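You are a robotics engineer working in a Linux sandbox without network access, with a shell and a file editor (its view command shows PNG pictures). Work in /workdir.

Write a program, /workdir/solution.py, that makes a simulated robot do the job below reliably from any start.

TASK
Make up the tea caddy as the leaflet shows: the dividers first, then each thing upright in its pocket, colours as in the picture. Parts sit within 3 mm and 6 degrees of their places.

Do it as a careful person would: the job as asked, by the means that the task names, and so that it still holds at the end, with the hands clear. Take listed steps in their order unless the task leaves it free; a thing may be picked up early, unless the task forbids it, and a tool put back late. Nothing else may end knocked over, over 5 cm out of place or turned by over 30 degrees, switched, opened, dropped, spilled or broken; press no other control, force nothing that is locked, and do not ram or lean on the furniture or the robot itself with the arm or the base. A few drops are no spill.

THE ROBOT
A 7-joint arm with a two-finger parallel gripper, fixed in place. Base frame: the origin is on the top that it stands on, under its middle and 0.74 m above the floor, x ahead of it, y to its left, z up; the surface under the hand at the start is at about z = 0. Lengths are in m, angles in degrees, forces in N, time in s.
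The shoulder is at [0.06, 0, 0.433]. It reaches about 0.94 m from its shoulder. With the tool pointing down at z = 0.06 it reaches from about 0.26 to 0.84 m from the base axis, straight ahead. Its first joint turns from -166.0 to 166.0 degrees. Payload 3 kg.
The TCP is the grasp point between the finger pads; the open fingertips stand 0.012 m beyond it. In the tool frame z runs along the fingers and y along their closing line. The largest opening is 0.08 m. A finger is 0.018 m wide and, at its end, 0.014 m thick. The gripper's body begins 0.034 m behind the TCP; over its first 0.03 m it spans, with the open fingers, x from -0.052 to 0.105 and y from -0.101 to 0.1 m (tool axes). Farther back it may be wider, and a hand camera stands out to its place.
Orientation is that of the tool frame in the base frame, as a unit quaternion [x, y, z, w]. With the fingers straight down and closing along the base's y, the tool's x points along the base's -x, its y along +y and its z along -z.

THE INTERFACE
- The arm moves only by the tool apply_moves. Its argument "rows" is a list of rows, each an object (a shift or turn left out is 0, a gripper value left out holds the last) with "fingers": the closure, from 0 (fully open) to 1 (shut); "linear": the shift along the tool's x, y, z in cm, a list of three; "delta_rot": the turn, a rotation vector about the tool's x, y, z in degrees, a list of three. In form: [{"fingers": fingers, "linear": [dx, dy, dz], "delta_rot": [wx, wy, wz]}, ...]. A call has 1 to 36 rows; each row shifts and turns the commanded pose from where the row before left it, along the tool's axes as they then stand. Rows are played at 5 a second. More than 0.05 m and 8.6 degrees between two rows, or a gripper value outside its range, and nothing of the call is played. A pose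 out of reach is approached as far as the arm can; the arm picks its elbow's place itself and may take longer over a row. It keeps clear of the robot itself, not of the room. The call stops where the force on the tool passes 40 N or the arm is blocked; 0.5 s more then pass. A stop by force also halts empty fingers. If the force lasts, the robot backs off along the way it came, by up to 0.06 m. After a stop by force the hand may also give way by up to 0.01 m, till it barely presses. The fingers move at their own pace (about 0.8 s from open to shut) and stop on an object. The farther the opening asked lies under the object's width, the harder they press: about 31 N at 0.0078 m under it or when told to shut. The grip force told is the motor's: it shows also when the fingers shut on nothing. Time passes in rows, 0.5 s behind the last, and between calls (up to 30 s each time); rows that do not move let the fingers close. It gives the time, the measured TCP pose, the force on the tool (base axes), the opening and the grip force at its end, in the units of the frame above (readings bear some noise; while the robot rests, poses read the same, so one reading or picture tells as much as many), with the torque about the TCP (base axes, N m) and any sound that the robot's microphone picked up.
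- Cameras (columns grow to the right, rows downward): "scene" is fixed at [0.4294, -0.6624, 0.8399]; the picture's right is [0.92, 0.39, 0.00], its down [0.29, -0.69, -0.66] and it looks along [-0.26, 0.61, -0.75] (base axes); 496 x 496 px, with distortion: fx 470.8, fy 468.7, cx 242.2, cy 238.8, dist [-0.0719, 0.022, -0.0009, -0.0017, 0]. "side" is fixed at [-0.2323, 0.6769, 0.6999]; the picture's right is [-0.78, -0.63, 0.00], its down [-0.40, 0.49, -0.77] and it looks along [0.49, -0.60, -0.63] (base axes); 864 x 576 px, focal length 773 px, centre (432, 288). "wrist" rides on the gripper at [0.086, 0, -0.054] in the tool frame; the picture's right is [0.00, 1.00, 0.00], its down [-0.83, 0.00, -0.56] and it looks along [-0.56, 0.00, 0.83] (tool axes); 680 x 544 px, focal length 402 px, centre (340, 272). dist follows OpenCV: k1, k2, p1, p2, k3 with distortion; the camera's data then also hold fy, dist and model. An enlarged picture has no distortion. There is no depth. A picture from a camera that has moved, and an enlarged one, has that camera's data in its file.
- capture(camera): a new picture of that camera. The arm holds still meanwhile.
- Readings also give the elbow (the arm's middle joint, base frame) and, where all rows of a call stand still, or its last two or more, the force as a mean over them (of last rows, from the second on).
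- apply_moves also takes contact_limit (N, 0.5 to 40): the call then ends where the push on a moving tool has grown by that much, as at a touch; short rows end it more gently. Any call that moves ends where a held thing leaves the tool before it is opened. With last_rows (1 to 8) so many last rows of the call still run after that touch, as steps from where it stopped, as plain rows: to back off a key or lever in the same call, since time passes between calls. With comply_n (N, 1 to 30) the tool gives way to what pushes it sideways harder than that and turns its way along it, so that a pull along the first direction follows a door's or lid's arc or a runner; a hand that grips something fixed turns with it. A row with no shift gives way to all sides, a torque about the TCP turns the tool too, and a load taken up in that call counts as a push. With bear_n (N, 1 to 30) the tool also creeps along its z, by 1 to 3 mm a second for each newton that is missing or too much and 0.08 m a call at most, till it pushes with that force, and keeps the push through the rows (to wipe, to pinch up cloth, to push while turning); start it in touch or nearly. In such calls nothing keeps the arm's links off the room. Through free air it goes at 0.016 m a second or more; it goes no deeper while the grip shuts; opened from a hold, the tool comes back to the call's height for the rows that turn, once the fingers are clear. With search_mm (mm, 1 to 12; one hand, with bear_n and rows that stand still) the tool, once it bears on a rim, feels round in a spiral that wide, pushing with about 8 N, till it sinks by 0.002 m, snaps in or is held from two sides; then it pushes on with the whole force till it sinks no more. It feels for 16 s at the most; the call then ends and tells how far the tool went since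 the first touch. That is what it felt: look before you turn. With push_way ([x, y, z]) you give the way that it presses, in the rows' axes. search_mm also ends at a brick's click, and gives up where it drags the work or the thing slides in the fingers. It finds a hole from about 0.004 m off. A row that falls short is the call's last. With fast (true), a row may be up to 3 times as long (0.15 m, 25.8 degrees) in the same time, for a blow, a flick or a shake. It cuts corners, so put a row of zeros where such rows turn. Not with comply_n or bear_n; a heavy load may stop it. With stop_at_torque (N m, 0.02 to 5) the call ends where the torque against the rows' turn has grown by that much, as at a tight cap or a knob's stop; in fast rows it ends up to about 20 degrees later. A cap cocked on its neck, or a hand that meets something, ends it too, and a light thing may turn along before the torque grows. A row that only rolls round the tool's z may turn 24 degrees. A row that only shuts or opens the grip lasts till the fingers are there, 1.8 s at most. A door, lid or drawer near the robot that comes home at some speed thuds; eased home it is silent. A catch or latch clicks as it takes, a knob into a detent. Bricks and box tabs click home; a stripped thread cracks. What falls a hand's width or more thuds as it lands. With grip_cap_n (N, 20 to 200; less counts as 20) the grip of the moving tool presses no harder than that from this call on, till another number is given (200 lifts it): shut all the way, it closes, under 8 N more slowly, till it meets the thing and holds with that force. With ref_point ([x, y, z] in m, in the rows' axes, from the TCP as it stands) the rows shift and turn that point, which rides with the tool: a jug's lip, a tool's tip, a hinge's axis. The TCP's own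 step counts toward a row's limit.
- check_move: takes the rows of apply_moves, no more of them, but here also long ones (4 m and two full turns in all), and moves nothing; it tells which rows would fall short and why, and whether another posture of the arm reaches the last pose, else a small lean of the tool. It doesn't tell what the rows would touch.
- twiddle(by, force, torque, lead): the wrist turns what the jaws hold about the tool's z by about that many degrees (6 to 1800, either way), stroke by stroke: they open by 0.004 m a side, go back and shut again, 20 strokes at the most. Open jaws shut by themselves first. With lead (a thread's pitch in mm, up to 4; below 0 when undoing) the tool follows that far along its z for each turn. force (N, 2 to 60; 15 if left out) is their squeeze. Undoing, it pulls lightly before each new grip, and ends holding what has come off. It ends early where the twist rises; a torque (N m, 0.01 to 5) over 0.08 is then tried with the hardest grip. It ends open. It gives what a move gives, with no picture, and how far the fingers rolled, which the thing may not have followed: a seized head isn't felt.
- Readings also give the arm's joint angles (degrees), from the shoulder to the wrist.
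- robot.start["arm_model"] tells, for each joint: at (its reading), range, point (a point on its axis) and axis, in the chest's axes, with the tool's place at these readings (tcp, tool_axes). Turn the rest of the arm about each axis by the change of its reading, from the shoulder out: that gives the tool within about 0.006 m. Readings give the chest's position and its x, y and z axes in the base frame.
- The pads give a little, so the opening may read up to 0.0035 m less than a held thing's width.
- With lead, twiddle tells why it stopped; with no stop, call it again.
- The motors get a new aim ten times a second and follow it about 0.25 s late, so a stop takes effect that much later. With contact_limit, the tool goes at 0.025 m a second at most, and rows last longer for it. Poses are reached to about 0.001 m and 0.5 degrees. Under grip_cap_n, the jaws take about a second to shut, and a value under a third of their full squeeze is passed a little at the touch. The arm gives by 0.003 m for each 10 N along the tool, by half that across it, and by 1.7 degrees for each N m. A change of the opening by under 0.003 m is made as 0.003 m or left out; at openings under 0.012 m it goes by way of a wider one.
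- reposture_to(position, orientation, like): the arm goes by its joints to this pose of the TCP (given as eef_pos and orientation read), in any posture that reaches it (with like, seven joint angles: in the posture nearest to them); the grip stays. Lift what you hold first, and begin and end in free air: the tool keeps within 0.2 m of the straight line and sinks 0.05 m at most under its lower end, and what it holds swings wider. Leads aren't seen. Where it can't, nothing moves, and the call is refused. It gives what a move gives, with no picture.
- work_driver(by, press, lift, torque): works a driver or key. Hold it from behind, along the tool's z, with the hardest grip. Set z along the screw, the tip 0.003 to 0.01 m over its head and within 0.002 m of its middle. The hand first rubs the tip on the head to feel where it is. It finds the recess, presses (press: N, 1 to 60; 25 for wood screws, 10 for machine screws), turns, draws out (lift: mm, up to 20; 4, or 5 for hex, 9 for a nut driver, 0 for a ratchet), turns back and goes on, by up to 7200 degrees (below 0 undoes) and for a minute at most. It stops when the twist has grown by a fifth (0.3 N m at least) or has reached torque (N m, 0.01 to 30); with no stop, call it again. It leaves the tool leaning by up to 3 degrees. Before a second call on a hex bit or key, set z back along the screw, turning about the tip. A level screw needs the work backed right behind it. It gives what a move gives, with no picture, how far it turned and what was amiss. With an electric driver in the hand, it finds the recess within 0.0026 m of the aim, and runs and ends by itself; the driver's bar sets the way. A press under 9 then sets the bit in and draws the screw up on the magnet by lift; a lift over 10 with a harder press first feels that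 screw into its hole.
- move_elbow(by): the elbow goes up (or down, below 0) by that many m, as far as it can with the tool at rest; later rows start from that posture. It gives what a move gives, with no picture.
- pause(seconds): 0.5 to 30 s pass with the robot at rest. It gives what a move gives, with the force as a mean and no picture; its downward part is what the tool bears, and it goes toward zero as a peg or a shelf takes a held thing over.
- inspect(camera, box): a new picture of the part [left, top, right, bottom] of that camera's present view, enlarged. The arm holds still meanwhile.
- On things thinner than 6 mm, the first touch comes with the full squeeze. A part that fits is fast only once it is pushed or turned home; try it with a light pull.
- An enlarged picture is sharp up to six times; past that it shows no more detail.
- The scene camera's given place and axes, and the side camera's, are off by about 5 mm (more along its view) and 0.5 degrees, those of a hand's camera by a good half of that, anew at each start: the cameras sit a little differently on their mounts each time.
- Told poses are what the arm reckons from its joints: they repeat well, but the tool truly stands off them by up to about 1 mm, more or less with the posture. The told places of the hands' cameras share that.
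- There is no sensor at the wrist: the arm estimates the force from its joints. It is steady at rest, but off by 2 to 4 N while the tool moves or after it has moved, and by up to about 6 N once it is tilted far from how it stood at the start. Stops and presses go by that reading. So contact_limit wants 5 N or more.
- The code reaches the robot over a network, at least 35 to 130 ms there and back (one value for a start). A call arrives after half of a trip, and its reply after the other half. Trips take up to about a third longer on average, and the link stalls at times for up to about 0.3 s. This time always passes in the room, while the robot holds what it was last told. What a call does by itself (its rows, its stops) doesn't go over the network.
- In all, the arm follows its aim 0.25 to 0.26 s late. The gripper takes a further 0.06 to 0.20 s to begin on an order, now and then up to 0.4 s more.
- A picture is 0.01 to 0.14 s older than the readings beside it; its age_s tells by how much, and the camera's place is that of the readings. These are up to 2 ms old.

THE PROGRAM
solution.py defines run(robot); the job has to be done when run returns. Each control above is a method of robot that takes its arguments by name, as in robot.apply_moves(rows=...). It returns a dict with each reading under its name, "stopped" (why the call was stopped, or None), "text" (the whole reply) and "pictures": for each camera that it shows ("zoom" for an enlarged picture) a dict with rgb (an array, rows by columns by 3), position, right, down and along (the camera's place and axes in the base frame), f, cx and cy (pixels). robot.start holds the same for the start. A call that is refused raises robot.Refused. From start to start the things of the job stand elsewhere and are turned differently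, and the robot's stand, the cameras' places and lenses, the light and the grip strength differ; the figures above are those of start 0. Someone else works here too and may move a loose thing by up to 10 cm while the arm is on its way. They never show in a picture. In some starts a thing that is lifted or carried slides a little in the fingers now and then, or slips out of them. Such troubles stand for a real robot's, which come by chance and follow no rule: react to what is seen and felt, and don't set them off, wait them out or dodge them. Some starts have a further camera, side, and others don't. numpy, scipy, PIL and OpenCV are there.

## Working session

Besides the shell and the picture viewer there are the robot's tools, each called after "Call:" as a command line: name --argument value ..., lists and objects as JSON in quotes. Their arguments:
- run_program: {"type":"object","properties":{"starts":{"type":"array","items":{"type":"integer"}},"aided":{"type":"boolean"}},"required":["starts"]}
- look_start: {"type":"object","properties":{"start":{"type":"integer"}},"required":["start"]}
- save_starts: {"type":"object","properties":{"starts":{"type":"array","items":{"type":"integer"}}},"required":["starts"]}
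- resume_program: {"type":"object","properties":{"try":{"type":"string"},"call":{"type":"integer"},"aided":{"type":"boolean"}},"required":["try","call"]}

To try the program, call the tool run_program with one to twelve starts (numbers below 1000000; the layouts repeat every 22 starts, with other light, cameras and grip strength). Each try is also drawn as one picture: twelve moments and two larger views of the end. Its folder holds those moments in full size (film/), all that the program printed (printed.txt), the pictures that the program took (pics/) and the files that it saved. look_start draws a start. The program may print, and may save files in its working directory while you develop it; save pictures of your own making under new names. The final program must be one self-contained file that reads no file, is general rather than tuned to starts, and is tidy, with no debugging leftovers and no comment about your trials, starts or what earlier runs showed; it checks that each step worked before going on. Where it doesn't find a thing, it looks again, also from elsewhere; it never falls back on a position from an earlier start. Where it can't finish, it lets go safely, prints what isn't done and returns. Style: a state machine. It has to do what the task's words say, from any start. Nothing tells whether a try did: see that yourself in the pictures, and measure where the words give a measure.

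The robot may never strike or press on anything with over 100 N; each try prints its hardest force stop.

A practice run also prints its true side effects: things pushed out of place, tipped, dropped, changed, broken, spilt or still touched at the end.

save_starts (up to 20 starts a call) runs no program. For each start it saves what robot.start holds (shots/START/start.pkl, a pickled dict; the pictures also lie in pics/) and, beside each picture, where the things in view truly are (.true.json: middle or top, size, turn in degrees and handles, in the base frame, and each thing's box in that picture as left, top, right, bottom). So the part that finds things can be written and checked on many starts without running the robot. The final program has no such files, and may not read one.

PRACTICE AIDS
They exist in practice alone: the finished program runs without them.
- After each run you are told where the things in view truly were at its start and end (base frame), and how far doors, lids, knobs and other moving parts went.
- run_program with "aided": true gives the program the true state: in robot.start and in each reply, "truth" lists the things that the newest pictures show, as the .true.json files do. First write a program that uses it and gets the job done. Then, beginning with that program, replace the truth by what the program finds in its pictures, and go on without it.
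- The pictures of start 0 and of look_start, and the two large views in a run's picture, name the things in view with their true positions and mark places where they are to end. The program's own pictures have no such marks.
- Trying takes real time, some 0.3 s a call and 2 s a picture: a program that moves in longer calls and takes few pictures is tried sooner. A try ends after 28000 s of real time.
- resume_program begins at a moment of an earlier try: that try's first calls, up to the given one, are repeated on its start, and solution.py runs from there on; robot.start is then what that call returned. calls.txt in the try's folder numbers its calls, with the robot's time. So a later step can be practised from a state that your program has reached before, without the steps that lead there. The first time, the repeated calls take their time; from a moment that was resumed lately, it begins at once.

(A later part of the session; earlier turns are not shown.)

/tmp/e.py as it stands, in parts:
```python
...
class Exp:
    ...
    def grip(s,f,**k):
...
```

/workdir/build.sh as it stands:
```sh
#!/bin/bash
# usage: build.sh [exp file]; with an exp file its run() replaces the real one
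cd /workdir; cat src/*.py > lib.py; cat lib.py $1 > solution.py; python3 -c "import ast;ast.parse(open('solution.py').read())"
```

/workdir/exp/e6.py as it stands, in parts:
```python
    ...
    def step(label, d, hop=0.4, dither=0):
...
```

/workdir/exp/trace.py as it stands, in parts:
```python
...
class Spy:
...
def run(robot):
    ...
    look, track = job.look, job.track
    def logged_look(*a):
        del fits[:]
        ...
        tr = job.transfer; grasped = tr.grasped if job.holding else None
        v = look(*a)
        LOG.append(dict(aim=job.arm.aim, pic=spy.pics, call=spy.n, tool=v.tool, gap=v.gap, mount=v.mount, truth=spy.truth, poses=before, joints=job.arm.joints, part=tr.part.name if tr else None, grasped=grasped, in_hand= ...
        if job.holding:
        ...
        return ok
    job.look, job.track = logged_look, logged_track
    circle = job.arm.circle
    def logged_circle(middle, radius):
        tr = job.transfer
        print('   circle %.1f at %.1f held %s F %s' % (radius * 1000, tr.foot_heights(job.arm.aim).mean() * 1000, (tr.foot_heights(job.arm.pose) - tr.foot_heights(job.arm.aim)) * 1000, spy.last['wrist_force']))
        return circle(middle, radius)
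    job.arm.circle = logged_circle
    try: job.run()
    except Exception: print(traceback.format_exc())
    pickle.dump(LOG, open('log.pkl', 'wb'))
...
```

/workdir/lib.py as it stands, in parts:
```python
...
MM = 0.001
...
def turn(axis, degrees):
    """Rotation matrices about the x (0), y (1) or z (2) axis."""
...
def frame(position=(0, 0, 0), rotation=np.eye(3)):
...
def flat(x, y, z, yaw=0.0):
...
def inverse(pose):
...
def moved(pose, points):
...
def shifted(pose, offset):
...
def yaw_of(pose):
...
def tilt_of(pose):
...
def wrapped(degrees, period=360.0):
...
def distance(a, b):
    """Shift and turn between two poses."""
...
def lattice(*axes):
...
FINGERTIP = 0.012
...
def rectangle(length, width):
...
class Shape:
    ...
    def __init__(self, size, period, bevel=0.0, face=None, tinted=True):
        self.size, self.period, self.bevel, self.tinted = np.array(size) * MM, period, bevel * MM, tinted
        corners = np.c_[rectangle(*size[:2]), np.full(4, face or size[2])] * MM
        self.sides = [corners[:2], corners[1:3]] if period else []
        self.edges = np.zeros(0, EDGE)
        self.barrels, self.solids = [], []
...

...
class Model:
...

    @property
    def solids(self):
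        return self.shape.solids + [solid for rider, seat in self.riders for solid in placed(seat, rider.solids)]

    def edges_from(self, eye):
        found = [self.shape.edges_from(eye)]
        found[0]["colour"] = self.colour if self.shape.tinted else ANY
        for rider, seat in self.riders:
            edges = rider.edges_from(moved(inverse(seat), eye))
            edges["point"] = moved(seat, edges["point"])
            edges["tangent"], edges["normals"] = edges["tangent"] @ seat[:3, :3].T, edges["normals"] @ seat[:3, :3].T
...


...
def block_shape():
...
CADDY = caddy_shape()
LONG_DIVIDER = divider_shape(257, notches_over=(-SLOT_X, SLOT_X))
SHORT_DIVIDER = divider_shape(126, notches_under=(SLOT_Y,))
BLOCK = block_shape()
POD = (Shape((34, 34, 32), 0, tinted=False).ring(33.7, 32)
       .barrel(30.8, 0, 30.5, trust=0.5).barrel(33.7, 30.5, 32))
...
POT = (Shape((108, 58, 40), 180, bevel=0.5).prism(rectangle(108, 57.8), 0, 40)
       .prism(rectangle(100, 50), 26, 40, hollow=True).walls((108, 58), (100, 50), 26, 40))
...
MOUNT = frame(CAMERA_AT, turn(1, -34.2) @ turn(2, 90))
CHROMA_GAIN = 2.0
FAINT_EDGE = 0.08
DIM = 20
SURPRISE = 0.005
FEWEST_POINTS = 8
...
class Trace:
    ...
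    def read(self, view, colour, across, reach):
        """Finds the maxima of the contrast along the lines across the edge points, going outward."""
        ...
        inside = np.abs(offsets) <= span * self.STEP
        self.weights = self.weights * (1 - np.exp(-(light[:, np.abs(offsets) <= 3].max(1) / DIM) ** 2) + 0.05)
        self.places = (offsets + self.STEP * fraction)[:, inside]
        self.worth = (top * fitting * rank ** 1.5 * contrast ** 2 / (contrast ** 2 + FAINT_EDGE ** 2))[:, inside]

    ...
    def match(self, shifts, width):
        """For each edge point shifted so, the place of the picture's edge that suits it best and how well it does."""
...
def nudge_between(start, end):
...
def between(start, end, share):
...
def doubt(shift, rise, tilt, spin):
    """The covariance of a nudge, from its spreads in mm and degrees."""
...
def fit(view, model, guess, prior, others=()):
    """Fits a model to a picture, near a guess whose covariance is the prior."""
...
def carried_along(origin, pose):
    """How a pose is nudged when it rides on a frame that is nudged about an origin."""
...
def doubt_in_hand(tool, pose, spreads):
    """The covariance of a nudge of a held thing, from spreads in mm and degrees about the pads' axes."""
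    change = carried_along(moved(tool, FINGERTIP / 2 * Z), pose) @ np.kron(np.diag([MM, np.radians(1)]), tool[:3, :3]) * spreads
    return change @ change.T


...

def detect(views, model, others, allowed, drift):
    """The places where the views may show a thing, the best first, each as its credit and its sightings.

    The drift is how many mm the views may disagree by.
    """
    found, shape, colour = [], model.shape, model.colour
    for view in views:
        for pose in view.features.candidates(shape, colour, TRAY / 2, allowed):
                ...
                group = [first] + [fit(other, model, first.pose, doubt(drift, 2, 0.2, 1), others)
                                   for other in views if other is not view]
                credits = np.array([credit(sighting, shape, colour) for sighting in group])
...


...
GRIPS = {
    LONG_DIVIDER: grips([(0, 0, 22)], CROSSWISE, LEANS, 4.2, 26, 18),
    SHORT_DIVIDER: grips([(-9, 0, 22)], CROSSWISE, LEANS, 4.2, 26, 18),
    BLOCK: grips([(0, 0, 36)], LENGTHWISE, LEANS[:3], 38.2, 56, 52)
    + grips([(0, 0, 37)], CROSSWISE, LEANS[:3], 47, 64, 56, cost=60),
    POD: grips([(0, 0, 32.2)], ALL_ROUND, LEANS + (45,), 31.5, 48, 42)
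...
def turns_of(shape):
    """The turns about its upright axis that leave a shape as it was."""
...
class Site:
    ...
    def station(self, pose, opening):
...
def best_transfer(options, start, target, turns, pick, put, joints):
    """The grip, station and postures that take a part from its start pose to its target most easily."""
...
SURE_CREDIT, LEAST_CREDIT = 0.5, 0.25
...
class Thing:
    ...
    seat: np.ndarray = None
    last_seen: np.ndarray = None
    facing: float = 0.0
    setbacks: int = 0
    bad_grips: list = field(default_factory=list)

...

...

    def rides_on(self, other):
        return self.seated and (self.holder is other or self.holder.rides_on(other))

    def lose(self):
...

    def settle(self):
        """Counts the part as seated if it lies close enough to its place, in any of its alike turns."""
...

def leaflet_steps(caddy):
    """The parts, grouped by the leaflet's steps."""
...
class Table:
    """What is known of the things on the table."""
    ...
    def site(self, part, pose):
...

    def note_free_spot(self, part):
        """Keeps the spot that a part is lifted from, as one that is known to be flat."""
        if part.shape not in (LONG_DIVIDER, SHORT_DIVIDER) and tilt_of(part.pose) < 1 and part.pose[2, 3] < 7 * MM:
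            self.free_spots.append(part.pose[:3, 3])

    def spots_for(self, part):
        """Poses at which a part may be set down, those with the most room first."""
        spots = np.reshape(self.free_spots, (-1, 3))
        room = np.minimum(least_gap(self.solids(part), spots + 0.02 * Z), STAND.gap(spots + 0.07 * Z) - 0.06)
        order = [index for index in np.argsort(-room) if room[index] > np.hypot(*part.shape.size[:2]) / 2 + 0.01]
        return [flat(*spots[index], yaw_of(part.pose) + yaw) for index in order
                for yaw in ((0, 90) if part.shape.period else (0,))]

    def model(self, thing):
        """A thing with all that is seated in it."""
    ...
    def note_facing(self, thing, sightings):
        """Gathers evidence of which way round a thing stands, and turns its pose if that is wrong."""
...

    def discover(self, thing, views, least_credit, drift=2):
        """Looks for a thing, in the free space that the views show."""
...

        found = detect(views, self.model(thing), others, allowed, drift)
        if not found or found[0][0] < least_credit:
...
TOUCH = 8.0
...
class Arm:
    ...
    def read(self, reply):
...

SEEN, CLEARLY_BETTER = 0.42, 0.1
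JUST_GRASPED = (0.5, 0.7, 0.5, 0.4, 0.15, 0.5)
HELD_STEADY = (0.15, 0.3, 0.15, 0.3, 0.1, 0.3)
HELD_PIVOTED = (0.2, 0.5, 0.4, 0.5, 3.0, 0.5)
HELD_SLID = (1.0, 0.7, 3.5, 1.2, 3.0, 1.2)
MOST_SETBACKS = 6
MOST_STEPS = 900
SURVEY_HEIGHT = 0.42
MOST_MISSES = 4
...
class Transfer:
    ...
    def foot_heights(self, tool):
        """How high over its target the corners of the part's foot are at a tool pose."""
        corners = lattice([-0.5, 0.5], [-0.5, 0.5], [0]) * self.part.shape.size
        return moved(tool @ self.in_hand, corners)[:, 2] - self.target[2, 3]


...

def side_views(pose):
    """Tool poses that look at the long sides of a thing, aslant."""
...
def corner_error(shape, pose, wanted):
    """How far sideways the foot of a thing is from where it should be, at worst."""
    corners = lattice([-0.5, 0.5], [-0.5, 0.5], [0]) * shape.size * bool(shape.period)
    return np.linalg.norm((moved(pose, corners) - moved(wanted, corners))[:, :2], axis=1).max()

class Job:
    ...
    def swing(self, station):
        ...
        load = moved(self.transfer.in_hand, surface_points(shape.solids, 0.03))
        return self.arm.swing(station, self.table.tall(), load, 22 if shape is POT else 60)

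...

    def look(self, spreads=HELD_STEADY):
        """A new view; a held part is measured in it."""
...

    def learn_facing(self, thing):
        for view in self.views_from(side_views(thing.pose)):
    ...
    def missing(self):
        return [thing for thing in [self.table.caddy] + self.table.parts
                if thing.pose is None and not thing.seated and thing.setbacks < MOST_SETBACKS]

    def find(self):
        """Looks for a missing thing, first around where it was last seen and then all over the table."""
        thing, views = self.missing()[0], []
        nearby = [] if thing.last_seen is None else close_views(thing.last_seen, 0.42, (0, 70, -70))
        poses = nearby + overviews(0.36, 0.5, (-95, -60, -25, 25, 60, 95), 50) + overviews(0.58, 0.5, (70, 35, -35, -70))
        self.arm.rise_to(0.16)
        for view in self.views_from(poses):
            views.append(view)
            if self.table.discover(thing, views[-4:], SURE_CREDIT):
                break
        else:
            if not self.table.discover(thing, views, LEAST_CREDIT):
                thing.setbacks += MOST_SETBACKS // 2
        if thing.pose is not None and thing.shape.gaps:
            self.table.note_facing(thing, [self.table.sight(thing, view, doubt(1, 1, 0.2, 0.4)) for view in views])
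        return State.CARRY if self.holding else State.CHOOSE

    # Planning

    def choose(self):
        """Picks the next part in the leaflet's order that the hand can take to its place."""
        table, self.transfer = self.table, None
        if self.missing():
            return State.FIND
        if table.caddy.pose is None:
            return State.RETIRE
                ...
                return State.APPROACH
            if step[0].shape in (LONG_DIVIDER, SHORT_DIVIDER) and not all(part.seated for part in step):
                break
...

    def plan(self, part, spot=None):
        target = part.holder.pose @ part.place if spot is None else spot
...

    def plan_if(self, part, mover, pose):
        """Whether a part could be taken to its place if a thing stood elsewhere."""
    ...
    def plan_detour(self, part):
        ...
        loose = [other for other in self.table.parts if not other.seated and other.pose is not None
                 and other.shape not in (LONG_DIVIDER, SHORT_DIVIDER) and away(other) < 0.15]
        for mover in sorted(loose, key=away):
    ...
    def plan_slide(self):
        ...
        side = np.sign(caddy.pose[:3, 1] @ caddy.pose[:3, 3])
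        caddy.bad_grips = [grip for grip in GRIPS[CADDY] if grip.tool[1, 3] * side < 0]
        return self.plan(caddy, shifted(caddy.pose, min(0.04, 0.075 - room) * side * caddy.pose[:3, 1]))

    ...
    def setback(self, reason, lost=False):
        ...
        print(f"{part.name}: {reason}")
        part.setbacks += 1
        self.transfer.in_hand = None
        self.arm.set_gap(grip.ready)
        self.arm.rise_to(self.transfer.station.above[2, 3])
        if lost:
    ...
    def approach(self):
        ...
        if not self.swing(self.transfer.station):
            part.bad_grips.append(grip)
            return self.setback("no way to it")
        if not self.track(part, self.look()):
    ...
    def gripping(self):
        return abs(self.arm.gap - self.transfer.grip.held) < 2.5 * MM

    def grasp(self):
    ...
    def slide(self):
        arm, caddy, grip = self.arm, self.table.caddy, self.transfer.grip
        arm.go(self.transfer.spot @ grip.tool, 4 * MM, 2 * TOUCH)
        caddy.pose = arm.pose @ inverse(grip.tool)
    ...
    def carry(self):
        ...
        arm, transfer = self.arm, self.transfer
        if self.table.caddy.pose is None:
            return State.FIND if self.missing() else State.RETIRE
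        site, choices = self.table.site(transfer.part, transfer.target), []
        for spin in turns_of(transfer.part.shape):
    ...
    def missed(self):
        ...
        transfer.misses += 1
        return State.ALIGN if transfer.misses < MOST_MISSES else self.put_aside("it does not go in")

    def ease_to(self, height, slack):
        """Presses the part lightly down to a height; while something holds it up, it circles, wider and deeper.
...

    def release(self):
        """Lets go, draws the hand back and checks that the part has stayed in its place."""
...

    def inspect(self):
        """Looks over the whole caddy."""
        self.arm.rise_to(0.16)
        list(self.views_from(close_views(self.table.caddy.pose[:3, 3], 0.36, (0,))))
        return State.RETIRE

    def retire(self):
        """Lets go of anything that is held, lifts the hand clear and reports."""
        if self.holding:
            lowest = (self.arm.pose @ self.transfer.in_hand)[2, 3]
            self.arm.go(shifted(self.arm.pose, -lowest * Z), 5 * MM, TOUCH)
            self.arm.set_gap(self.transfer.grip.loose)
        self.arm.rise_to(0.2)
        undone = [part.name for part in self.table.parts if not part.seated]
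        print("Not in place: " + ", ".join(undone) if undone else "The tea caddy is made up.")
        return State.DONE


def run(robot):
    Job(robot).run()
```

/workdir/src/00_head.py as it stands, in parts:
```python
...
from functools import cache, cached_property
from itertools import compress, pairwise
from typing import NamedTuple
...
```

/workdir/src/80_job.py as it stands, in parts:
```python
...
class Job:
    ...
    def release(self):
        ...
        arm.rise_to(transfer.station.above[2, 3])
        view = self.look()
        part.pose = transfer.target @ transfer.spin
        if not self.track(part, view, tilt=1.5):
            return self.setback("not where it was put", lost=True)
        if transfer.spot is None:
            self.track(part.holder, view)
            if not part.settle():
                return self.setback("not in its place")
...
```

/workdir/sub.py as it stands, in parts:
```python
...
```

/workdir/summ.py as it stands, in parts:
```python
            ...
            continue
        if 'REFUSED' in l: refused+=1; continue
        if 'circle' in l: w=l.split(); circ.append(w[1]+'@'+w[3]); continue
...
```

```bash
cd /workdir && grep -A12 "^INSERT left divider" runs/019_start7/printed.txt | cut -c1-200; grep -A24 "^INSERT red carton #334" runs/019_start2/printed.txt | cut -c1-200; grep -A16 "^INSERT teal pod #344" runs/019_start6/printed.txt | cut -c1-200; ls runs/019_start7; grep -h "inserted\|stopped" runs/019_start0/printed.txt | cut -c1-150 | head -40
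```

```text
INSERT left divider #124 t=184 cpu=32 
   circle 1.2 at 19.8 held [ 0.03  0.05 -0.01  0.01] F [-0.2, 0.9, 1.8]
   circle 1.8 at 19.8 held [-0.35 -0.35 -0.4  -0.4 ] F [-0.6, -0.1, 1.1]
   circle 2.4 at 19.2 held [-0.15 -0.15 -0.2  -0.2 ] F [-0.2, 0.6, 1.1]
   circle 3.0 at 18.6 held [ 0.03  0.03 -0.   -0.  ] F [-0.1, -0.1, 1.1]
   #136 apply_moves stopped: stopped in row 11: touch z=0.0333 F=[1.1, -0.8, 1.8] gap=0.0040
   inserted [ 0.09  0.5   0.4  -0.01 -0.05 -0.02] F [1.1, -0.8, 1.8]
RELEASE left divider #136 t=204 cpu=32 
   p46 left divider sup [0.88 0.89] len 276 moved [ 0.3   0.55 -0.04 -0.08] err [ 1.22 -0.55 -0.74] yaw 0.19 tilt 0.95/0
   p46 caddy sup [0.66 0.66] len 1345 moved [ 0.18  0.22 -0.13 -0.03] err [ 1.32 -1.02 -0.7 ] yaw 0.23 tilt 0.14/0
   seat [-0.33  0.08  0.    0.    0.   -0.05]
CHOOSE left divider #139 t=207 cpu=33 
   plan right divider grip [-9.  0. 22.] yaw 180 lean -0 cost 255 
INSERT red carton #334 t=469 cpu=55 
   circle 1.2 at 19.8 held [1.89 2.01 1.8  1.91] F [0.1, -0.6, 1.2]
   circle 1.8 at 19.8 held [1.5  1.56 1.44 1.49] F [1.2, 0.1, 2.1]
   circle 2.4 at 19.2 held [0.99 1.13 0.98 1.13] F [0.1, -0.9, 2.9]
   circle 3.0 at 18.6 held [0.89 0.97 0.94 1.02] F [0.9, -1.1, 3.1]
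   #346 apply_moves stopped: stopped in row 4: touch z=0.0911 F=[0.6, -1.4, -1.4] gap=0.0305
   circle 1.2 at 15.3 held [1.38 1.57 1.35 1.54] F [-0.1, -1.9, 1.7]
   circle 1.8 at 15.3 held [1.35 1.51 1.32 1.47] F [0.5, -1.9, 2.6]
   circle 2.4 at 14.7 held [1.17 1.26 1.17 1.26] F [1.8, -0.9, 2.4]
   circle 3.0 at 14.1 held [1.12 1.08 1.13 1.09] F [2.9, -1.7, 2.6]
   #356 apply_moves stopped: stopped in row 4: touch z=0.0867 F=[1.7, -1.7, 1.7] gap=0.0305
   circle 1.2 at 10.9 held [1.25 1.54 1.27 1.56] F [-0.1, -2.2, 6.7]
   circle 1.8 at 10.9 held [1.16 1.29 1.2  1.33] F [1.8, -1.7, 7.5]
   circle 2.4 at 10.3 held [1.36 1.43 1.45 1.52] F [2.6, 0.1, 8.9]
   circle 3.0 at 9.7 held [1.74 1.77 1.84 1.87] F [2.8, -0.7, 9.3]
   #366 apply_moves stopped: stopped in row 5: touch z=0.0789 F=[1.1, -0.4, -0.3] gap=0.0306
   p116 held sup [0.24 0.46] gap 30.6 d [ 6.84 -2.89  0.47  2.83  7.77  1.08] err [ -0.32  -1.08 -12.89] yaw 0.25 tilt 8.62/23
   inserted [-9.54 -3.11 88.07 -3.38  7.99 -0.44] F [-0.4, -1.7, -0.4]
ALIGN red carton #368 t=519 cpu=55 miss 1
   p117 held sup [0.46 0.53] gap 30.6 d [ 6.86 -2.93  0.45  2.88  7.77  1.14] err [ -0.25  -1.06 -12.98] yaw 0.19 tilt 8.65/23
   p117 caddy sup [0.55 0.55] len 867 moved [ 3.06 -0.06  0.34  0.01] err [-1.09  0.57 -1.33] yaw 0.48 tilt 0.02/0
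   p118 held sup [0.47 0.48] gap 30.6 d [ 6.81 -2.87  0.47  2.8   7.76  1.1 ] err [  0.84  -0.76 -12.58] yaw -0.54 tilt 0.06/15
   p118 caddy sup [0.29 0.29] len 357 moved [0. 0. 0. 0.] err [-1.09  0.57 -1.33] yaw 0.48 tilt 0.02/0
INSERT red carton #372 t=524 cpu=56 miss 1
   #377 apply_moves stopped: stopped in row 6: touch z=0.0871 F=[-0.8, -0.8, 1.3] gap=0.0306
INSERT teal pod #344 t=464 cpu=53 
   circle 1.2 at 13.8 held [1.45 1.47 1.49 1.51] F [-0.7, -1.5, 7.1]
   circle 1.8 at 13.8 held [1.06 1.03 1.08 1.04] F [0.9, -1.6, 4.7]
   circle 2.4 at 13.2 held [1.09 1.06 1.1  1.06] F [1.0, -2.6, 4.5]
   circle 3.0 at 12.6 held [1.53 1.51 1.52 1.51] F [1.8, -2.8, 5.1]
   #356 apply_moves stopped: stopped in row 4: touch z=0.0778 F=[0.8, -4.1, 4.0] gap=0.0323
   circle 1.2 at 10.9 held [1.96 2.   1.91 1.94] F [0.5, -4.6, 9.4]
   circle 1.8 at 10.9 held [1.87 1.87 1.8  1.81] F [0.7, -4.6, 9.2]
   circle 2.4 at 10.3 held [2.1  2.11 2.06 2.08] F [0.5, -4.5, 11.1]
   circle 3.0 at 9.7 held [2.19 2.11 2.13 2.06] F [3.2, -5.3, 9.7]
   #366 apply_moves stopped: stopped in row 4: touch z=0.0735 F=[0.8, -4.2, 4.7] gap=0.0322
   #369 apply_moves stopped: stopped in row 4: touch z=0.0727 F=[-0.2, -3.1, 3.6] gap=0.0322
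   p130 held sup [0.19 0.21] gap 32.2 d [ 2.33 -0.42  2.72 -0.23  7.89 -0.22] err [ 0.8  -2.97 -6.05] yaw 0.00 tilt 7.68/24
   inserted [ 1.77  0.03 66.09  7.43 -2.16 -0.22] F [0.5, -1.5, 0.2]
ALIGN teal pod #371 t=502 cpu=53 miss 1
   p131 held sup [0.21 0.23] gap 32.2 d [ 2.37 -0.56  2.77 -0.17  7.9  -0.21] err [ 0.72 -2.91 -6.18] yaw 0.00 tilt 7.67/24
   p131 caddy sup [0.34 0.36] len 848 moved [0. 0. 0. 0.] err [-0.09  1.28 -1.08] yaw 0.27 tilt 0.09/0
calls.txt
film
film.png
log.pkl
pics
printed.txt
solution.py
   #49 apply_moves stopped: stopped in row 11: touch z=0.0309 F=[-1.0, 0.5, -2.1] gap=0.0044
   inserted [ 0.01 -0.34  0.45 -0.12 -0.18 -0.03] F [-1.0, 0.5, -2.1]
   #80 apply_moves stopped: stopped in row 11: touch z=0.0317 F=[0.4, 0.1, 0.5] gap=0.0044
   inserted [0.48 0.12 0.69 0.08 0.1  0.28] F [0.4, 0.1, 0.5]
   #108 apply_moves stopped: stopped in row 11: touch z=0.0305 F=[1.1, 0.0, -2.5] gap=0.0044
   inserted [-0.34 -0.13  0.02 -0.16 -0.    0.02] F [1.1, 0.0, -2.5]
   #139 apply_moves stopped: stopped in row 11: touch z=0.0455 F=[-0.1, -1.1, -3.9] gap=0.0382
   inserted [ 0.07  0.34  0.37  0.25 -0.04 -0.24] F [-0.1, -1.1, -3.9]
   inserted [-0.16  0.03 -0.37 -0.2  -0.19  0.1 ] F [1.0, -0.8, 2.7]
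   inserted [ 0.65  0.13  0.14 -0.18 -0.15  0.07] F [1.0, -0.1, 4.2]
   #226 apply_moves stopped: stopped in row 9: touch z=0.0633 F=[-1.4, 0.1, -2.2] gap=0.0320
   inserted [ 0.58 -0.4   0.12  0.06  0.01 -0.15] F [-1.4, 0.1, -2.2]
   #253 apply_moves stopped: stopped in row 11: touch z=0.0663 F=[-0.7, -1.5, -3.3] gap=0.0473
   inserted [ 0.13 -0.13 -0.46  0.04 -0.02  0.24] F [-0.7, -1.5, -3.3]
   #283 apply_moves stopped: stopped in row 11: touch z=0.0669 F=[1.6, -1.4, -1.6] gap=0.0473
   inserted [-0.22  0.1  -0.05 -0.    0.07 -0.05] F [1.6, -1.4, -1.6]
   #312 apply_moves stopped: stopped in row 11: touch z=0.0668 F=[1.0, 0.0, -1.0] gap=0.0473
   inserted [ 0.16 -0.2  -0.19 -0.08 -0.05 -0.02] F [1.0, 0.0, -1.0]
   #342 apply_moves stopped: stopped in row 11: touch z=0.0670 F=[-0.6, -0.5, 0.5] gap=0.0473
   inserted [ 0.28 -0.03 -0.15  0.04  0.01 -0.01] F [-0.6, -0.5, 0.5]
   #368 apply_moves stopped: stopped in row 11: touch z=0.0520 F=[2.1, -0.6, -2.5] gap=0.0736
   inserted [-0.06 -0.21  0.01 -0.11  0.17 -0.  ] F [2.1, -0.6, -2.5]
   #395 apply_moves stopped: stopped in row 4: touch z=0.0698 F=[-1.2, -1.7, -1.2] gap=0.0169
   inserted [0.31 0.28 0.53 0.11 0.04 0.03] F [-1.2, -1.7, -1.2]
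   #421 apply_moves stopped: stopped in row 11: touch z=0.0738 F=[1.8, -1.2, -1.8] gap=0.0562
   inserted [-0.18 -0.25  0.23 -0.21  0.13  0.13] F [1.8, -1.2, -1.8]
   inserted [-0.49 -0.09 -0.37  0.12 -0.05  0.07] F [0.9, -0.5, 3.9]
```

```bash
cd /workdir && mkdir -p old/src_v3 && cp src/*.py old/src_v3/ && python3 - <<'EOF'
from sub import *
V='src/30_vision.py'; D='src/40_detect.py'; P='src/50_plan.py'; T='src/60_parts.py'; A='src/70_arm.py'; J='src/80_job.py'
sub(V,"DIM = 20\n","")
sub(V,"        self.weights = self.weights * (1 - np.exp(-(light[:, np.abs(offsets) <= 3].max(1) / DIM) ** 2) + 0.05)\n","")

# detection from the newest views only
sub(D,'''def detect(views, model, others, allowed, drift):
    """The places where the views may show a thing, the best first, each as its credit and its sightings.

    The drift is how many mm the views may disagree by.
    """
    found, shape, colour = [], model.shape, model.colour
    for view in views:''','''def detect(views, witnesses, model, others, allowed, drift):
    """The places where the views may show a thing, the best first, each as its credit and its sightings.

    The witnesses are further views that only confirm.  The drift is how many mm they all may disagree by.
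    """
    found, shape, colour = [], model.shape, model.colour
    for view in views:''')
sub(D,"for other in views if other is not view]","for other in views + witnesses if other is not view]")
sub(T,"def discover(self, thing, views, least_credit, drift=2):","def discover(self, thing, views, least_credit, witnesses=(), drift=2):")
sub(T,"found = detect(views, self.model(thing), others, allowed, drift)","found = detect(views, list(witnesses), self.model(thing), others, allowed, drift)")

# grips that failed
sub(T,'''    def rides_on(self, other):''','''    @property
    def grips(self):
        """Its grips, made dearer by each like one that has gone wrong."""
        def failures(grip):
            return sum(shift < 6 * MM and angle < 20 for shift, angle in
                       (distance(grip.tool, bad.tool) for bad in self.bad_grips))

        return [replace(grip, cost=grip.cost + 400 * failures(grip)) for grip in GRIPS[self.shape]]

    def rides_on(self, other):''')
sub(T,"    last_seen: np.ndarray = None\n","    last_seen: np.ndarray = None\n    rack: np.ndarray = None\n")
between(T,"    def note_free_spot(self, part):","        spots = np.reshape(",'''    def note_free_spot(self, part):
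        """Keeps the spot that a part is lifted from, as one where something can stand."""
        if part.shape in DIVIDERS:
            part.rack = part.pose if part.rack is None else part.rack
        elif tilt_of(part.pose) < 1 and part.pose[2, 3] < 7 * MM:
            self.free_spots.append(part.pose[:3, 3])

    def spots_for(self, part):
        """Poses at which a part may be set down, those with the most room first."""
        if part.shape in DIVIDERS:
            return [] if part.rack is None else [part.rack]
''')
sub('src/20_shapes.py',"BLOCK = block_shape()\n","DIVIDERS = LONG_DIVIDER, SHORT_DIVIDER\nBLOCK = block_shape()\n")

sub(J,'''SEEN, CLEARLY_BETTER = 0.42, 0.1
JUST_GRASPED = (0.5, 0.7, 0.5, 0.4, 0.15, 0.5)
HELD_STEADY = (0.15, 0.3, 0.15, 0.3, 0.1, 0.3)''','''FAINTLY_SEEN, SEEN, WELL_SEEN, CLEARLY_BETTER = 0.33, 0.42, 0.55, 0.1
JUST_GRASPED = (0.8, 0.7, 0.5, 0.4, 0.15, 0.5)
HELD_STEADY = (0.2, 0.3, 0.15, 0.3, 0.1, 0.3)''')
sub(J,"MOST_SETBACKS = 6\n","PIVOTS = (-36, -24, -12, 12, 24, 36)\nMOST_SETBACKS = 6\n")
sub(J,'''def side_views(pose):''','''def raised_views(tool):
    """Tool poses over this one at which a held part stays upright."""
    return [frame(tool[:3, 3] + rise * Z, turn(2, yaw) @ tool[:3, :3]) for rise in (0.12, 0.24) for yaw in (0, 60, -60)]


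def side_views(pose):''')
sub(J,"22 if shape is POT else 60","22 if shape is POT else 40")
between(J,"    def look(self, spreads=HELD_STEADY):","    def learn_facing(self, thing):",'''    def look(self, spreads=HELD_STEADY, free=True):
        """A new view; a held part is measured in it."""
        view = self.arm.look(free)
        if self.holding:
            self.measure_held(view, spreads)
        return view

    def measure_held(self, view, spreads):
        """Finds how the part lies in the fingers: about as before, or else slid or swung between the pads."""
        transfer, part = self.transfer, self.transfer.part

        def sight(pivot, spreads):
            guess = view.tool @ PADS @ frame(rotation=turn(1, pivot)) @ inverse(PADS) @ transfer.grasped
            return fit(view, self.table.model(part), guess, doubt_in_hand(view.tool, guess, spreads))

        steady, slid = sight(0, spreads), sight(0, HELD_SLID)
        seen = slid if slid.support > steady.support + CLEARLY_BETTER else steady
        if seen.support < WELL_SEEN:
            swung = max((sight(pivot, HELD_SLID) for pivot in PIVOTS), key=lambda sighting: sighting.support)
            seen = swung if swung.support > max(WELL_SEEN, seen.support + 2 * CLEARLY_BETTER) else seen
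        part.pose, transfer.in_hand = seen.pose, inverse(view.tool) @ seen.pose
        if seen is not steady or spreads is not HELD_STEADY:
            transfer.grasped = transfer.in_hand
        view.load = part.solids

    def locate(self, thing, view, tilt):
        """A sighting of a standing thing, about where it is taken to be."""
        level = flat(*thing.pose[:3, 3], yaw_of(thing.pose))
        seen, pushed = (self.table.sight(thing, view, prior, level)
                        for prior in (doubt(0.8, 0.5, tilt, 0.4), doubt(4, 1 + tilt, tilt, 2.5)))
        return pushed if pushed.support > max(SEEN, seen.support + CLEARLY_BETTER) else seen

    def track(self, thing, view, tilt=0.12):
        """Updates the pose of a standing thing from a view; False if it is not about where it was."""
        seen = self.locate(thing, view, tilt)
        shown = seen.support > (FAINTLY_SEEN if thing is self.table.caddy or thing.setbacks > 1 else SEEN)
        if shown:
            thing.pose = seen.pose
        return shown

''')
sub(V,"CHROMA_GAIN = 2.0\n","PADS = frame(FINGERTIP / 2 * Z)\nCHROMA_GAIN = 2.0\n")
sub(V,"    change = carried_along(moved(tool, FINGERTIP / 2 * Z), pose) @","    change = carried_along((tool @ PADS)[:3, 3], pose) @")

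between(J,"    def find(self):","    # Planning",'''    def find(self):
        """Looks for the missing things, first around where they were last seen and then all over the table."""
        table, missing, views = self.table, self.missing(), []
        if self.holding:
            missing, poses = [table.caddy], raised_views(self.transfer.station.above)
        else:
            poses = [pose for thing in missing[:2] if thing.last_seen is not None
                     for pose in close_views(thing.last_seen, 0.42, (0, 70, -70))]
            poses += overviews(0.58, 0.5, (70, 35, -35, -70)) + overviews(0.36, 0.5, (-95, -60, -25, 25, 60, 95), 50)
        self.arm.rise_to(0.16)
        for view in self.views_from(poses):
            found = [thing.pose is not None or table.discover(thing, [view], SURE_CREDIT, views) for thing in missing]
            views.append(view)
            if all(found):
                break
        for thing in missing:
            if thing.pose is None and not table.discover(thing, views, LEAST_CREDIT):
                thing.setbacks += 1 if self.holding else MOST_SETBACKS // 2
            elif thing.shape.gaps:
                table.note_facing(thing, [table.sight(thing, view, doubt(1, 1, 0.2, 0.4)) for view in views])
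        if not self.holding:
            return State.CHOOSE
        return State.CARRY if table.caddy.pose is not None and table.caddy.facing_known else self.put_aside("no caddy")

''')
sub(J,"return [thing for thing in [self.table.caddy] + self.table.parts\n","return [thing for thing in [self.table.caddy] + self.table.by_size\n")
sub(J,"            if step[0].shape in (LONG_DIVIDER, SHORT_DIVIDER) and not all(","            if step[0].shape in DIVIDERS and not all(")
sub(J,"and other.shape not in (LONG_DIVIDER, SHORT_DIVIDER) and away","and other.shape not in DIVIDERS and away")
between(J,"    def plan(self, part, spot=None):","    def plan_if(",'''    def plan(self, part, spot=None, grips=None):
        target = part.holder.pose @ part.place if spot is None else spot
        found = best_transfer(grips or part.grips, part.pose, target, turns_of(part.shape),
                              self.table.site(part, part.pose), self.table.site(part, target), self.arm.joints)
        return found and Transfer(part, *found, spot)

''')
sub(J,'''        caddy.bad_grips = [grip for grip in GRIPS[CADDY] if grip.tool[1, 3] * side < 0]
        return self.plan(caddy, shifted(caddy.pose, min(0.04, 0.075 - room) * side * caddy.pose[:3, 1]))''',
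'''        return self.plan(caddy, shifted(caddy.pose, min(0.04, 0.075 - room) * side * caddy.pose[:3, 1]),
                         [grip for grip in caddy.grips if grip.tool[1, 3] * side > 0])''')
sub(J,'''        part.setbacks += 1
        self.transfer.in_hand = None
''','''        part.setbacks += 1
        part.bad_grips.append(grip)
        self.transfer.in_hand = None
''')
s=open(J).read(); s=s.replace("            part.bad_grips.append(grip)\n            return self.setback","            return self.setback"); open(J,'w').write(s)
sub(J,"        return abs(self.arm.gap - self.transfer.grip.held) < 2.5 * MM\n","        gap, grip = self.arm.gap, self.transfer.grip\n        return abs(gap - grip.held) < min(2.5 * MM, abs(gap - grip.asked))\n")
sub(J,"arm.go(self.transfer.spot @ grip.tool, 4 * MM, 2 * TOUCH)","arm.go(self.transfer.spot @ grip.tool, 4 * MM, 4 * TOUCH)")
sub(J,'''        if self.table.caddy.pose is None:
            return State.FIND if self.missing() else State.RETIRE
        site, choices''','''        site, choices''')
sub(J,"        return State.ALIGN if transfer.misses < MOST_MISSES else","        return State.CARRY if transfer.misses < MOST_MISSES else")
between(J,"    def ease_to(self, height, slack):","    def release(self):",'''    def give(self, free):
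        """How far over its aim the arm holds each corner of the part."""
        return self.transfer.foot_heights(self.arm.look(free).tool) - self.transfer.foot_heights(self.arm.aim)

    def ease_to(self, height, slack):
        """Presses the part lightly down to a height; while something holds it up, it circles, wider and deeper.

        The slack is the arm's give while the part hangs free.  False if the part stays caught or shifts in the fingers.
        """
        def caught():
            return give.max() > MM or min(np.ptp(give), np.ptp(give - slack)) > 0.5 * MM

        arm, transfer = self.arm, self.transfer
        arm.go(transfer.tool_at(height), 2 * MM)
        give, before = self.give(free=False), transfer.in_hand
        if not caught():
            return True
        for radius in CIRCLES:
            arm.circle(transfer.tool_at(height - radius + CIRCLES[0]), radius)
            give = self.give(free=False)
            if not caught():
                break
        self.look(HELD_PIVOTED, free=False)
        return give.max() < 1.3 * MM and transfer.slide_since(before) < 3 * MM

    def insert(self):
        """Feels the part into its pocket and lowers it until it stands on the floor."""
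        arm, transfer = self.arm, self.transfer
        if not arm.go(transfer.tool_at(transfer.depth + HOVER / 2), touch=2 * TOUCH):
            return self.missed()
        slack, height = self.give(free=True), transfer.depth
        for _ in range(3):
            if not self.ease_to(height - PRESS, slack):
                break
            arm.go(transfer.tool_at(-PRESS), 2 * MM, TOUCH)
            height = transfer.foot_heights(arm.pose).mean()
            if height < 2 * MM and self.gripping():
                return State.RELEASE
        return self.missed()

''')
sub(J,'''        corners = lattice([-0.5, 0.5], [-0.5, 0.5], [0]) * self.part.shape.size
        return moved(tool @ self.in_hand, corners)[:, 2] - self.target[2, 3]
''','''        return moved(tool @ self.in_hand, self.part.shape.corners)[:, 2] - self.target[2, 3]

    def slide_since(self, in_hand):
        corners = self.part.shape.corners
        return np.linalg.norm(moved(self.in_hand, corners) - moved(in_hand, corners), axis=1).max()
''')
sub(J,"    corners = lattice([-0.5, 0.5], [-0.5, 0.5], [0]) * shape.size * bool(shape.period)\n","    corners = shape.corners * bool(shape.period)\n")
sub('src/20_shapes.py','''        corners = np.c_[rectangle(*size[:2]), np.full(4, face or size[2])] * MM
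        self.sides = [corners[:2], corners[1:3]] if period else []
''','''        self.corners = np.c_[rectangle(*size[:2]), np.zeros(4)] * MM
        upper = self.corners + (face or size[2]) * MM * Z
        self.sides = [upper[:2], upper[1:3]] if period else []
''')
between(J,"    def inspect(self):","    def retire(self):",'''    def inspect(self):
        """Looks over the caddy from several sides; a part that has left its place is taken up again."""
        table, caddy = self.table, self.table.caddy
        best = {part: (0.0, None) for part in table.parts if part.seated}
        self.arm.rise_to(0.16)
        for view in self.views_from(close_views(caddy.pose[:3, 3], 0.33, (0, 70, -70))):
            for part in best if self.track(caddy, view) else ():
                seen = self.locate(part, view, 1.0)
                if seen.length > 0.06 and seen.support >= best[part][0]:
                    best[part] = seen.support, inverse(caddy.pose) @ seen.pose
        for part, (support, pose) in best.items():
            if pose is None or part.holder.pose is None or table.model(part).riders:
                continue
            if support < FAINTLY_SEEN or not part.in_place(caddy.pose @ pose, 3 * MM):
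                print(f"{part.name}: it has left its place")
                part.setbacks += 1
                part.lose()
        return State.FIND if self.missing() else State.RETIRE

''')
between(T,"    def settle(self):","def leaflet_steps",'''    def offset(self, pose):
        """How a pose lies to the nearest of the alike turns of the part's place."""
        offset = inverse(self.holder.pose @ self.place) @ pose
        spin = yaw_of(offset) - (wrapped(yaw_of(offset), self.shape.period) if self.shape.period else 0)
        return offset @ flat(0, 0, 0, -spin)

    def in_place(self, pose, tolerance):
        offset = self.offset(pose)
        return np.hypot(*offset[:2, 3]) < tolerance and abs(offset[2, 3]) < 3 * MM and distance(offset, frame())[1] < 5

    def settle(self):
        """Counts the part as seated if it lies close enough to its place."""
        if self.in_place(self.pose, 2.3 * MM):
            offset = self.offset(self.pose)
            self.seat = self.place @ flat(*offset[:2, 3], 0, yaw_of(offset))
        return self.seated


''')
E='exp/trace.py'
sub(E,"    def logged_look(*a):","    def logged_look(*a, **k):")
sub(E,"        v = look(*a)\n","        v = look(*a, **k)\n")
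sub(E,"    job.look, job.track = logged_look, logged_track\n","""    job.look, job.track = logged_look, logged_track
    locate = job.locate
    def logged_locate(thing, view, tilt):
        seen = locate(thing, view, tilt)
        if thing.seated and job.transfer is None:
            print('     insp %s sup %.2f len %.0f off %s' % (thing.name, seen.support, seen.length * 1000, nudge_between(frame(), thing.offset(seen.pose)) * np.array([1000] * 3 + [57.3] * 3)))
        return seen
    job.locate = logged_locate
""")
sub('summ.py',"        if 'REFUSED' in l:","""        if l.startswith('     insp'):
            m=re.match(r'\\s+insp (.*?) sup (\\S+) len (\\d+) off \\[(.*?)\\]',l); o=vec(m[4])
            if int(m[3])>60 and (float(m[2])<0.36 or max(map(abs,o[:3]))>2.2 or max(map(abs,o[3:]))>3.5): print('  ',re.sub(r'\\s+',' ',l))
            continue
        if 'REFUSED' in l:""")
EOF
./build.sh exp/trace.py && python3 -c "
import lib
t=lib.Table(); print(len(t.parts[4].grips))" && grep -n "bad_grips" src/*.py
```

```text
312
src/60_parts.py:23:    bad_grips: list = field(default_factory=list)
src/60_parts.py:57:                       (distance(grip.tool, bad.tool) for bad in self.bad_grips))
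src/80_job.py:308:        part.bad_grips.append(grip)
src/80_job.py:392:        part.bad_grips.append(transfer.grip)
```

```bash
cd /workdir && python3 - <<'EOF'
from sub import *
J='src/80_job.py'
between(J,"        for part, (support, pose) in best.items():","    def retire(self):",'''        state = State.RETIRE
        for part, (support, pose) in best.items():
            if pose is None or part.holder.pose is None or table.model(part).riders:
                continue
            if support < FAINTLY_SEEN or not part.in_place(caddy.pose @ pose, 3 * MM):
                print(f"{part.name}: it has left its place")
                part.lose()
                part.pose = caddy.pose @ pose if support > SEEN else None
                part.setbacks, state = part.setbacks + 2, State.CHOOSE
        return state

''')
sub(J,'''        view = self.look()
        part.pose = transfer.target @ transfer.spin
        if not self.track(part, view, tilt=1.5):
            return self.setback("not where it was put", lost=True)
''','''        part.pose = transfer.target @ transfer.spin
        views = chain([self.look()], self.views_from(raised_views(arm.pose)[:3]))
        view = next((view for view in views if self.track(part, view, tilt=1.5)), None)
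        if view is None:
            return self.setback("not where it was put", lost=True)
''')
sub('src/00_head.py',"from itertools import compress, pairwise","from itertools import chain, compress, pairwise")
EOF
./build.sh exp/trace.py
```

```text
(no output)
```

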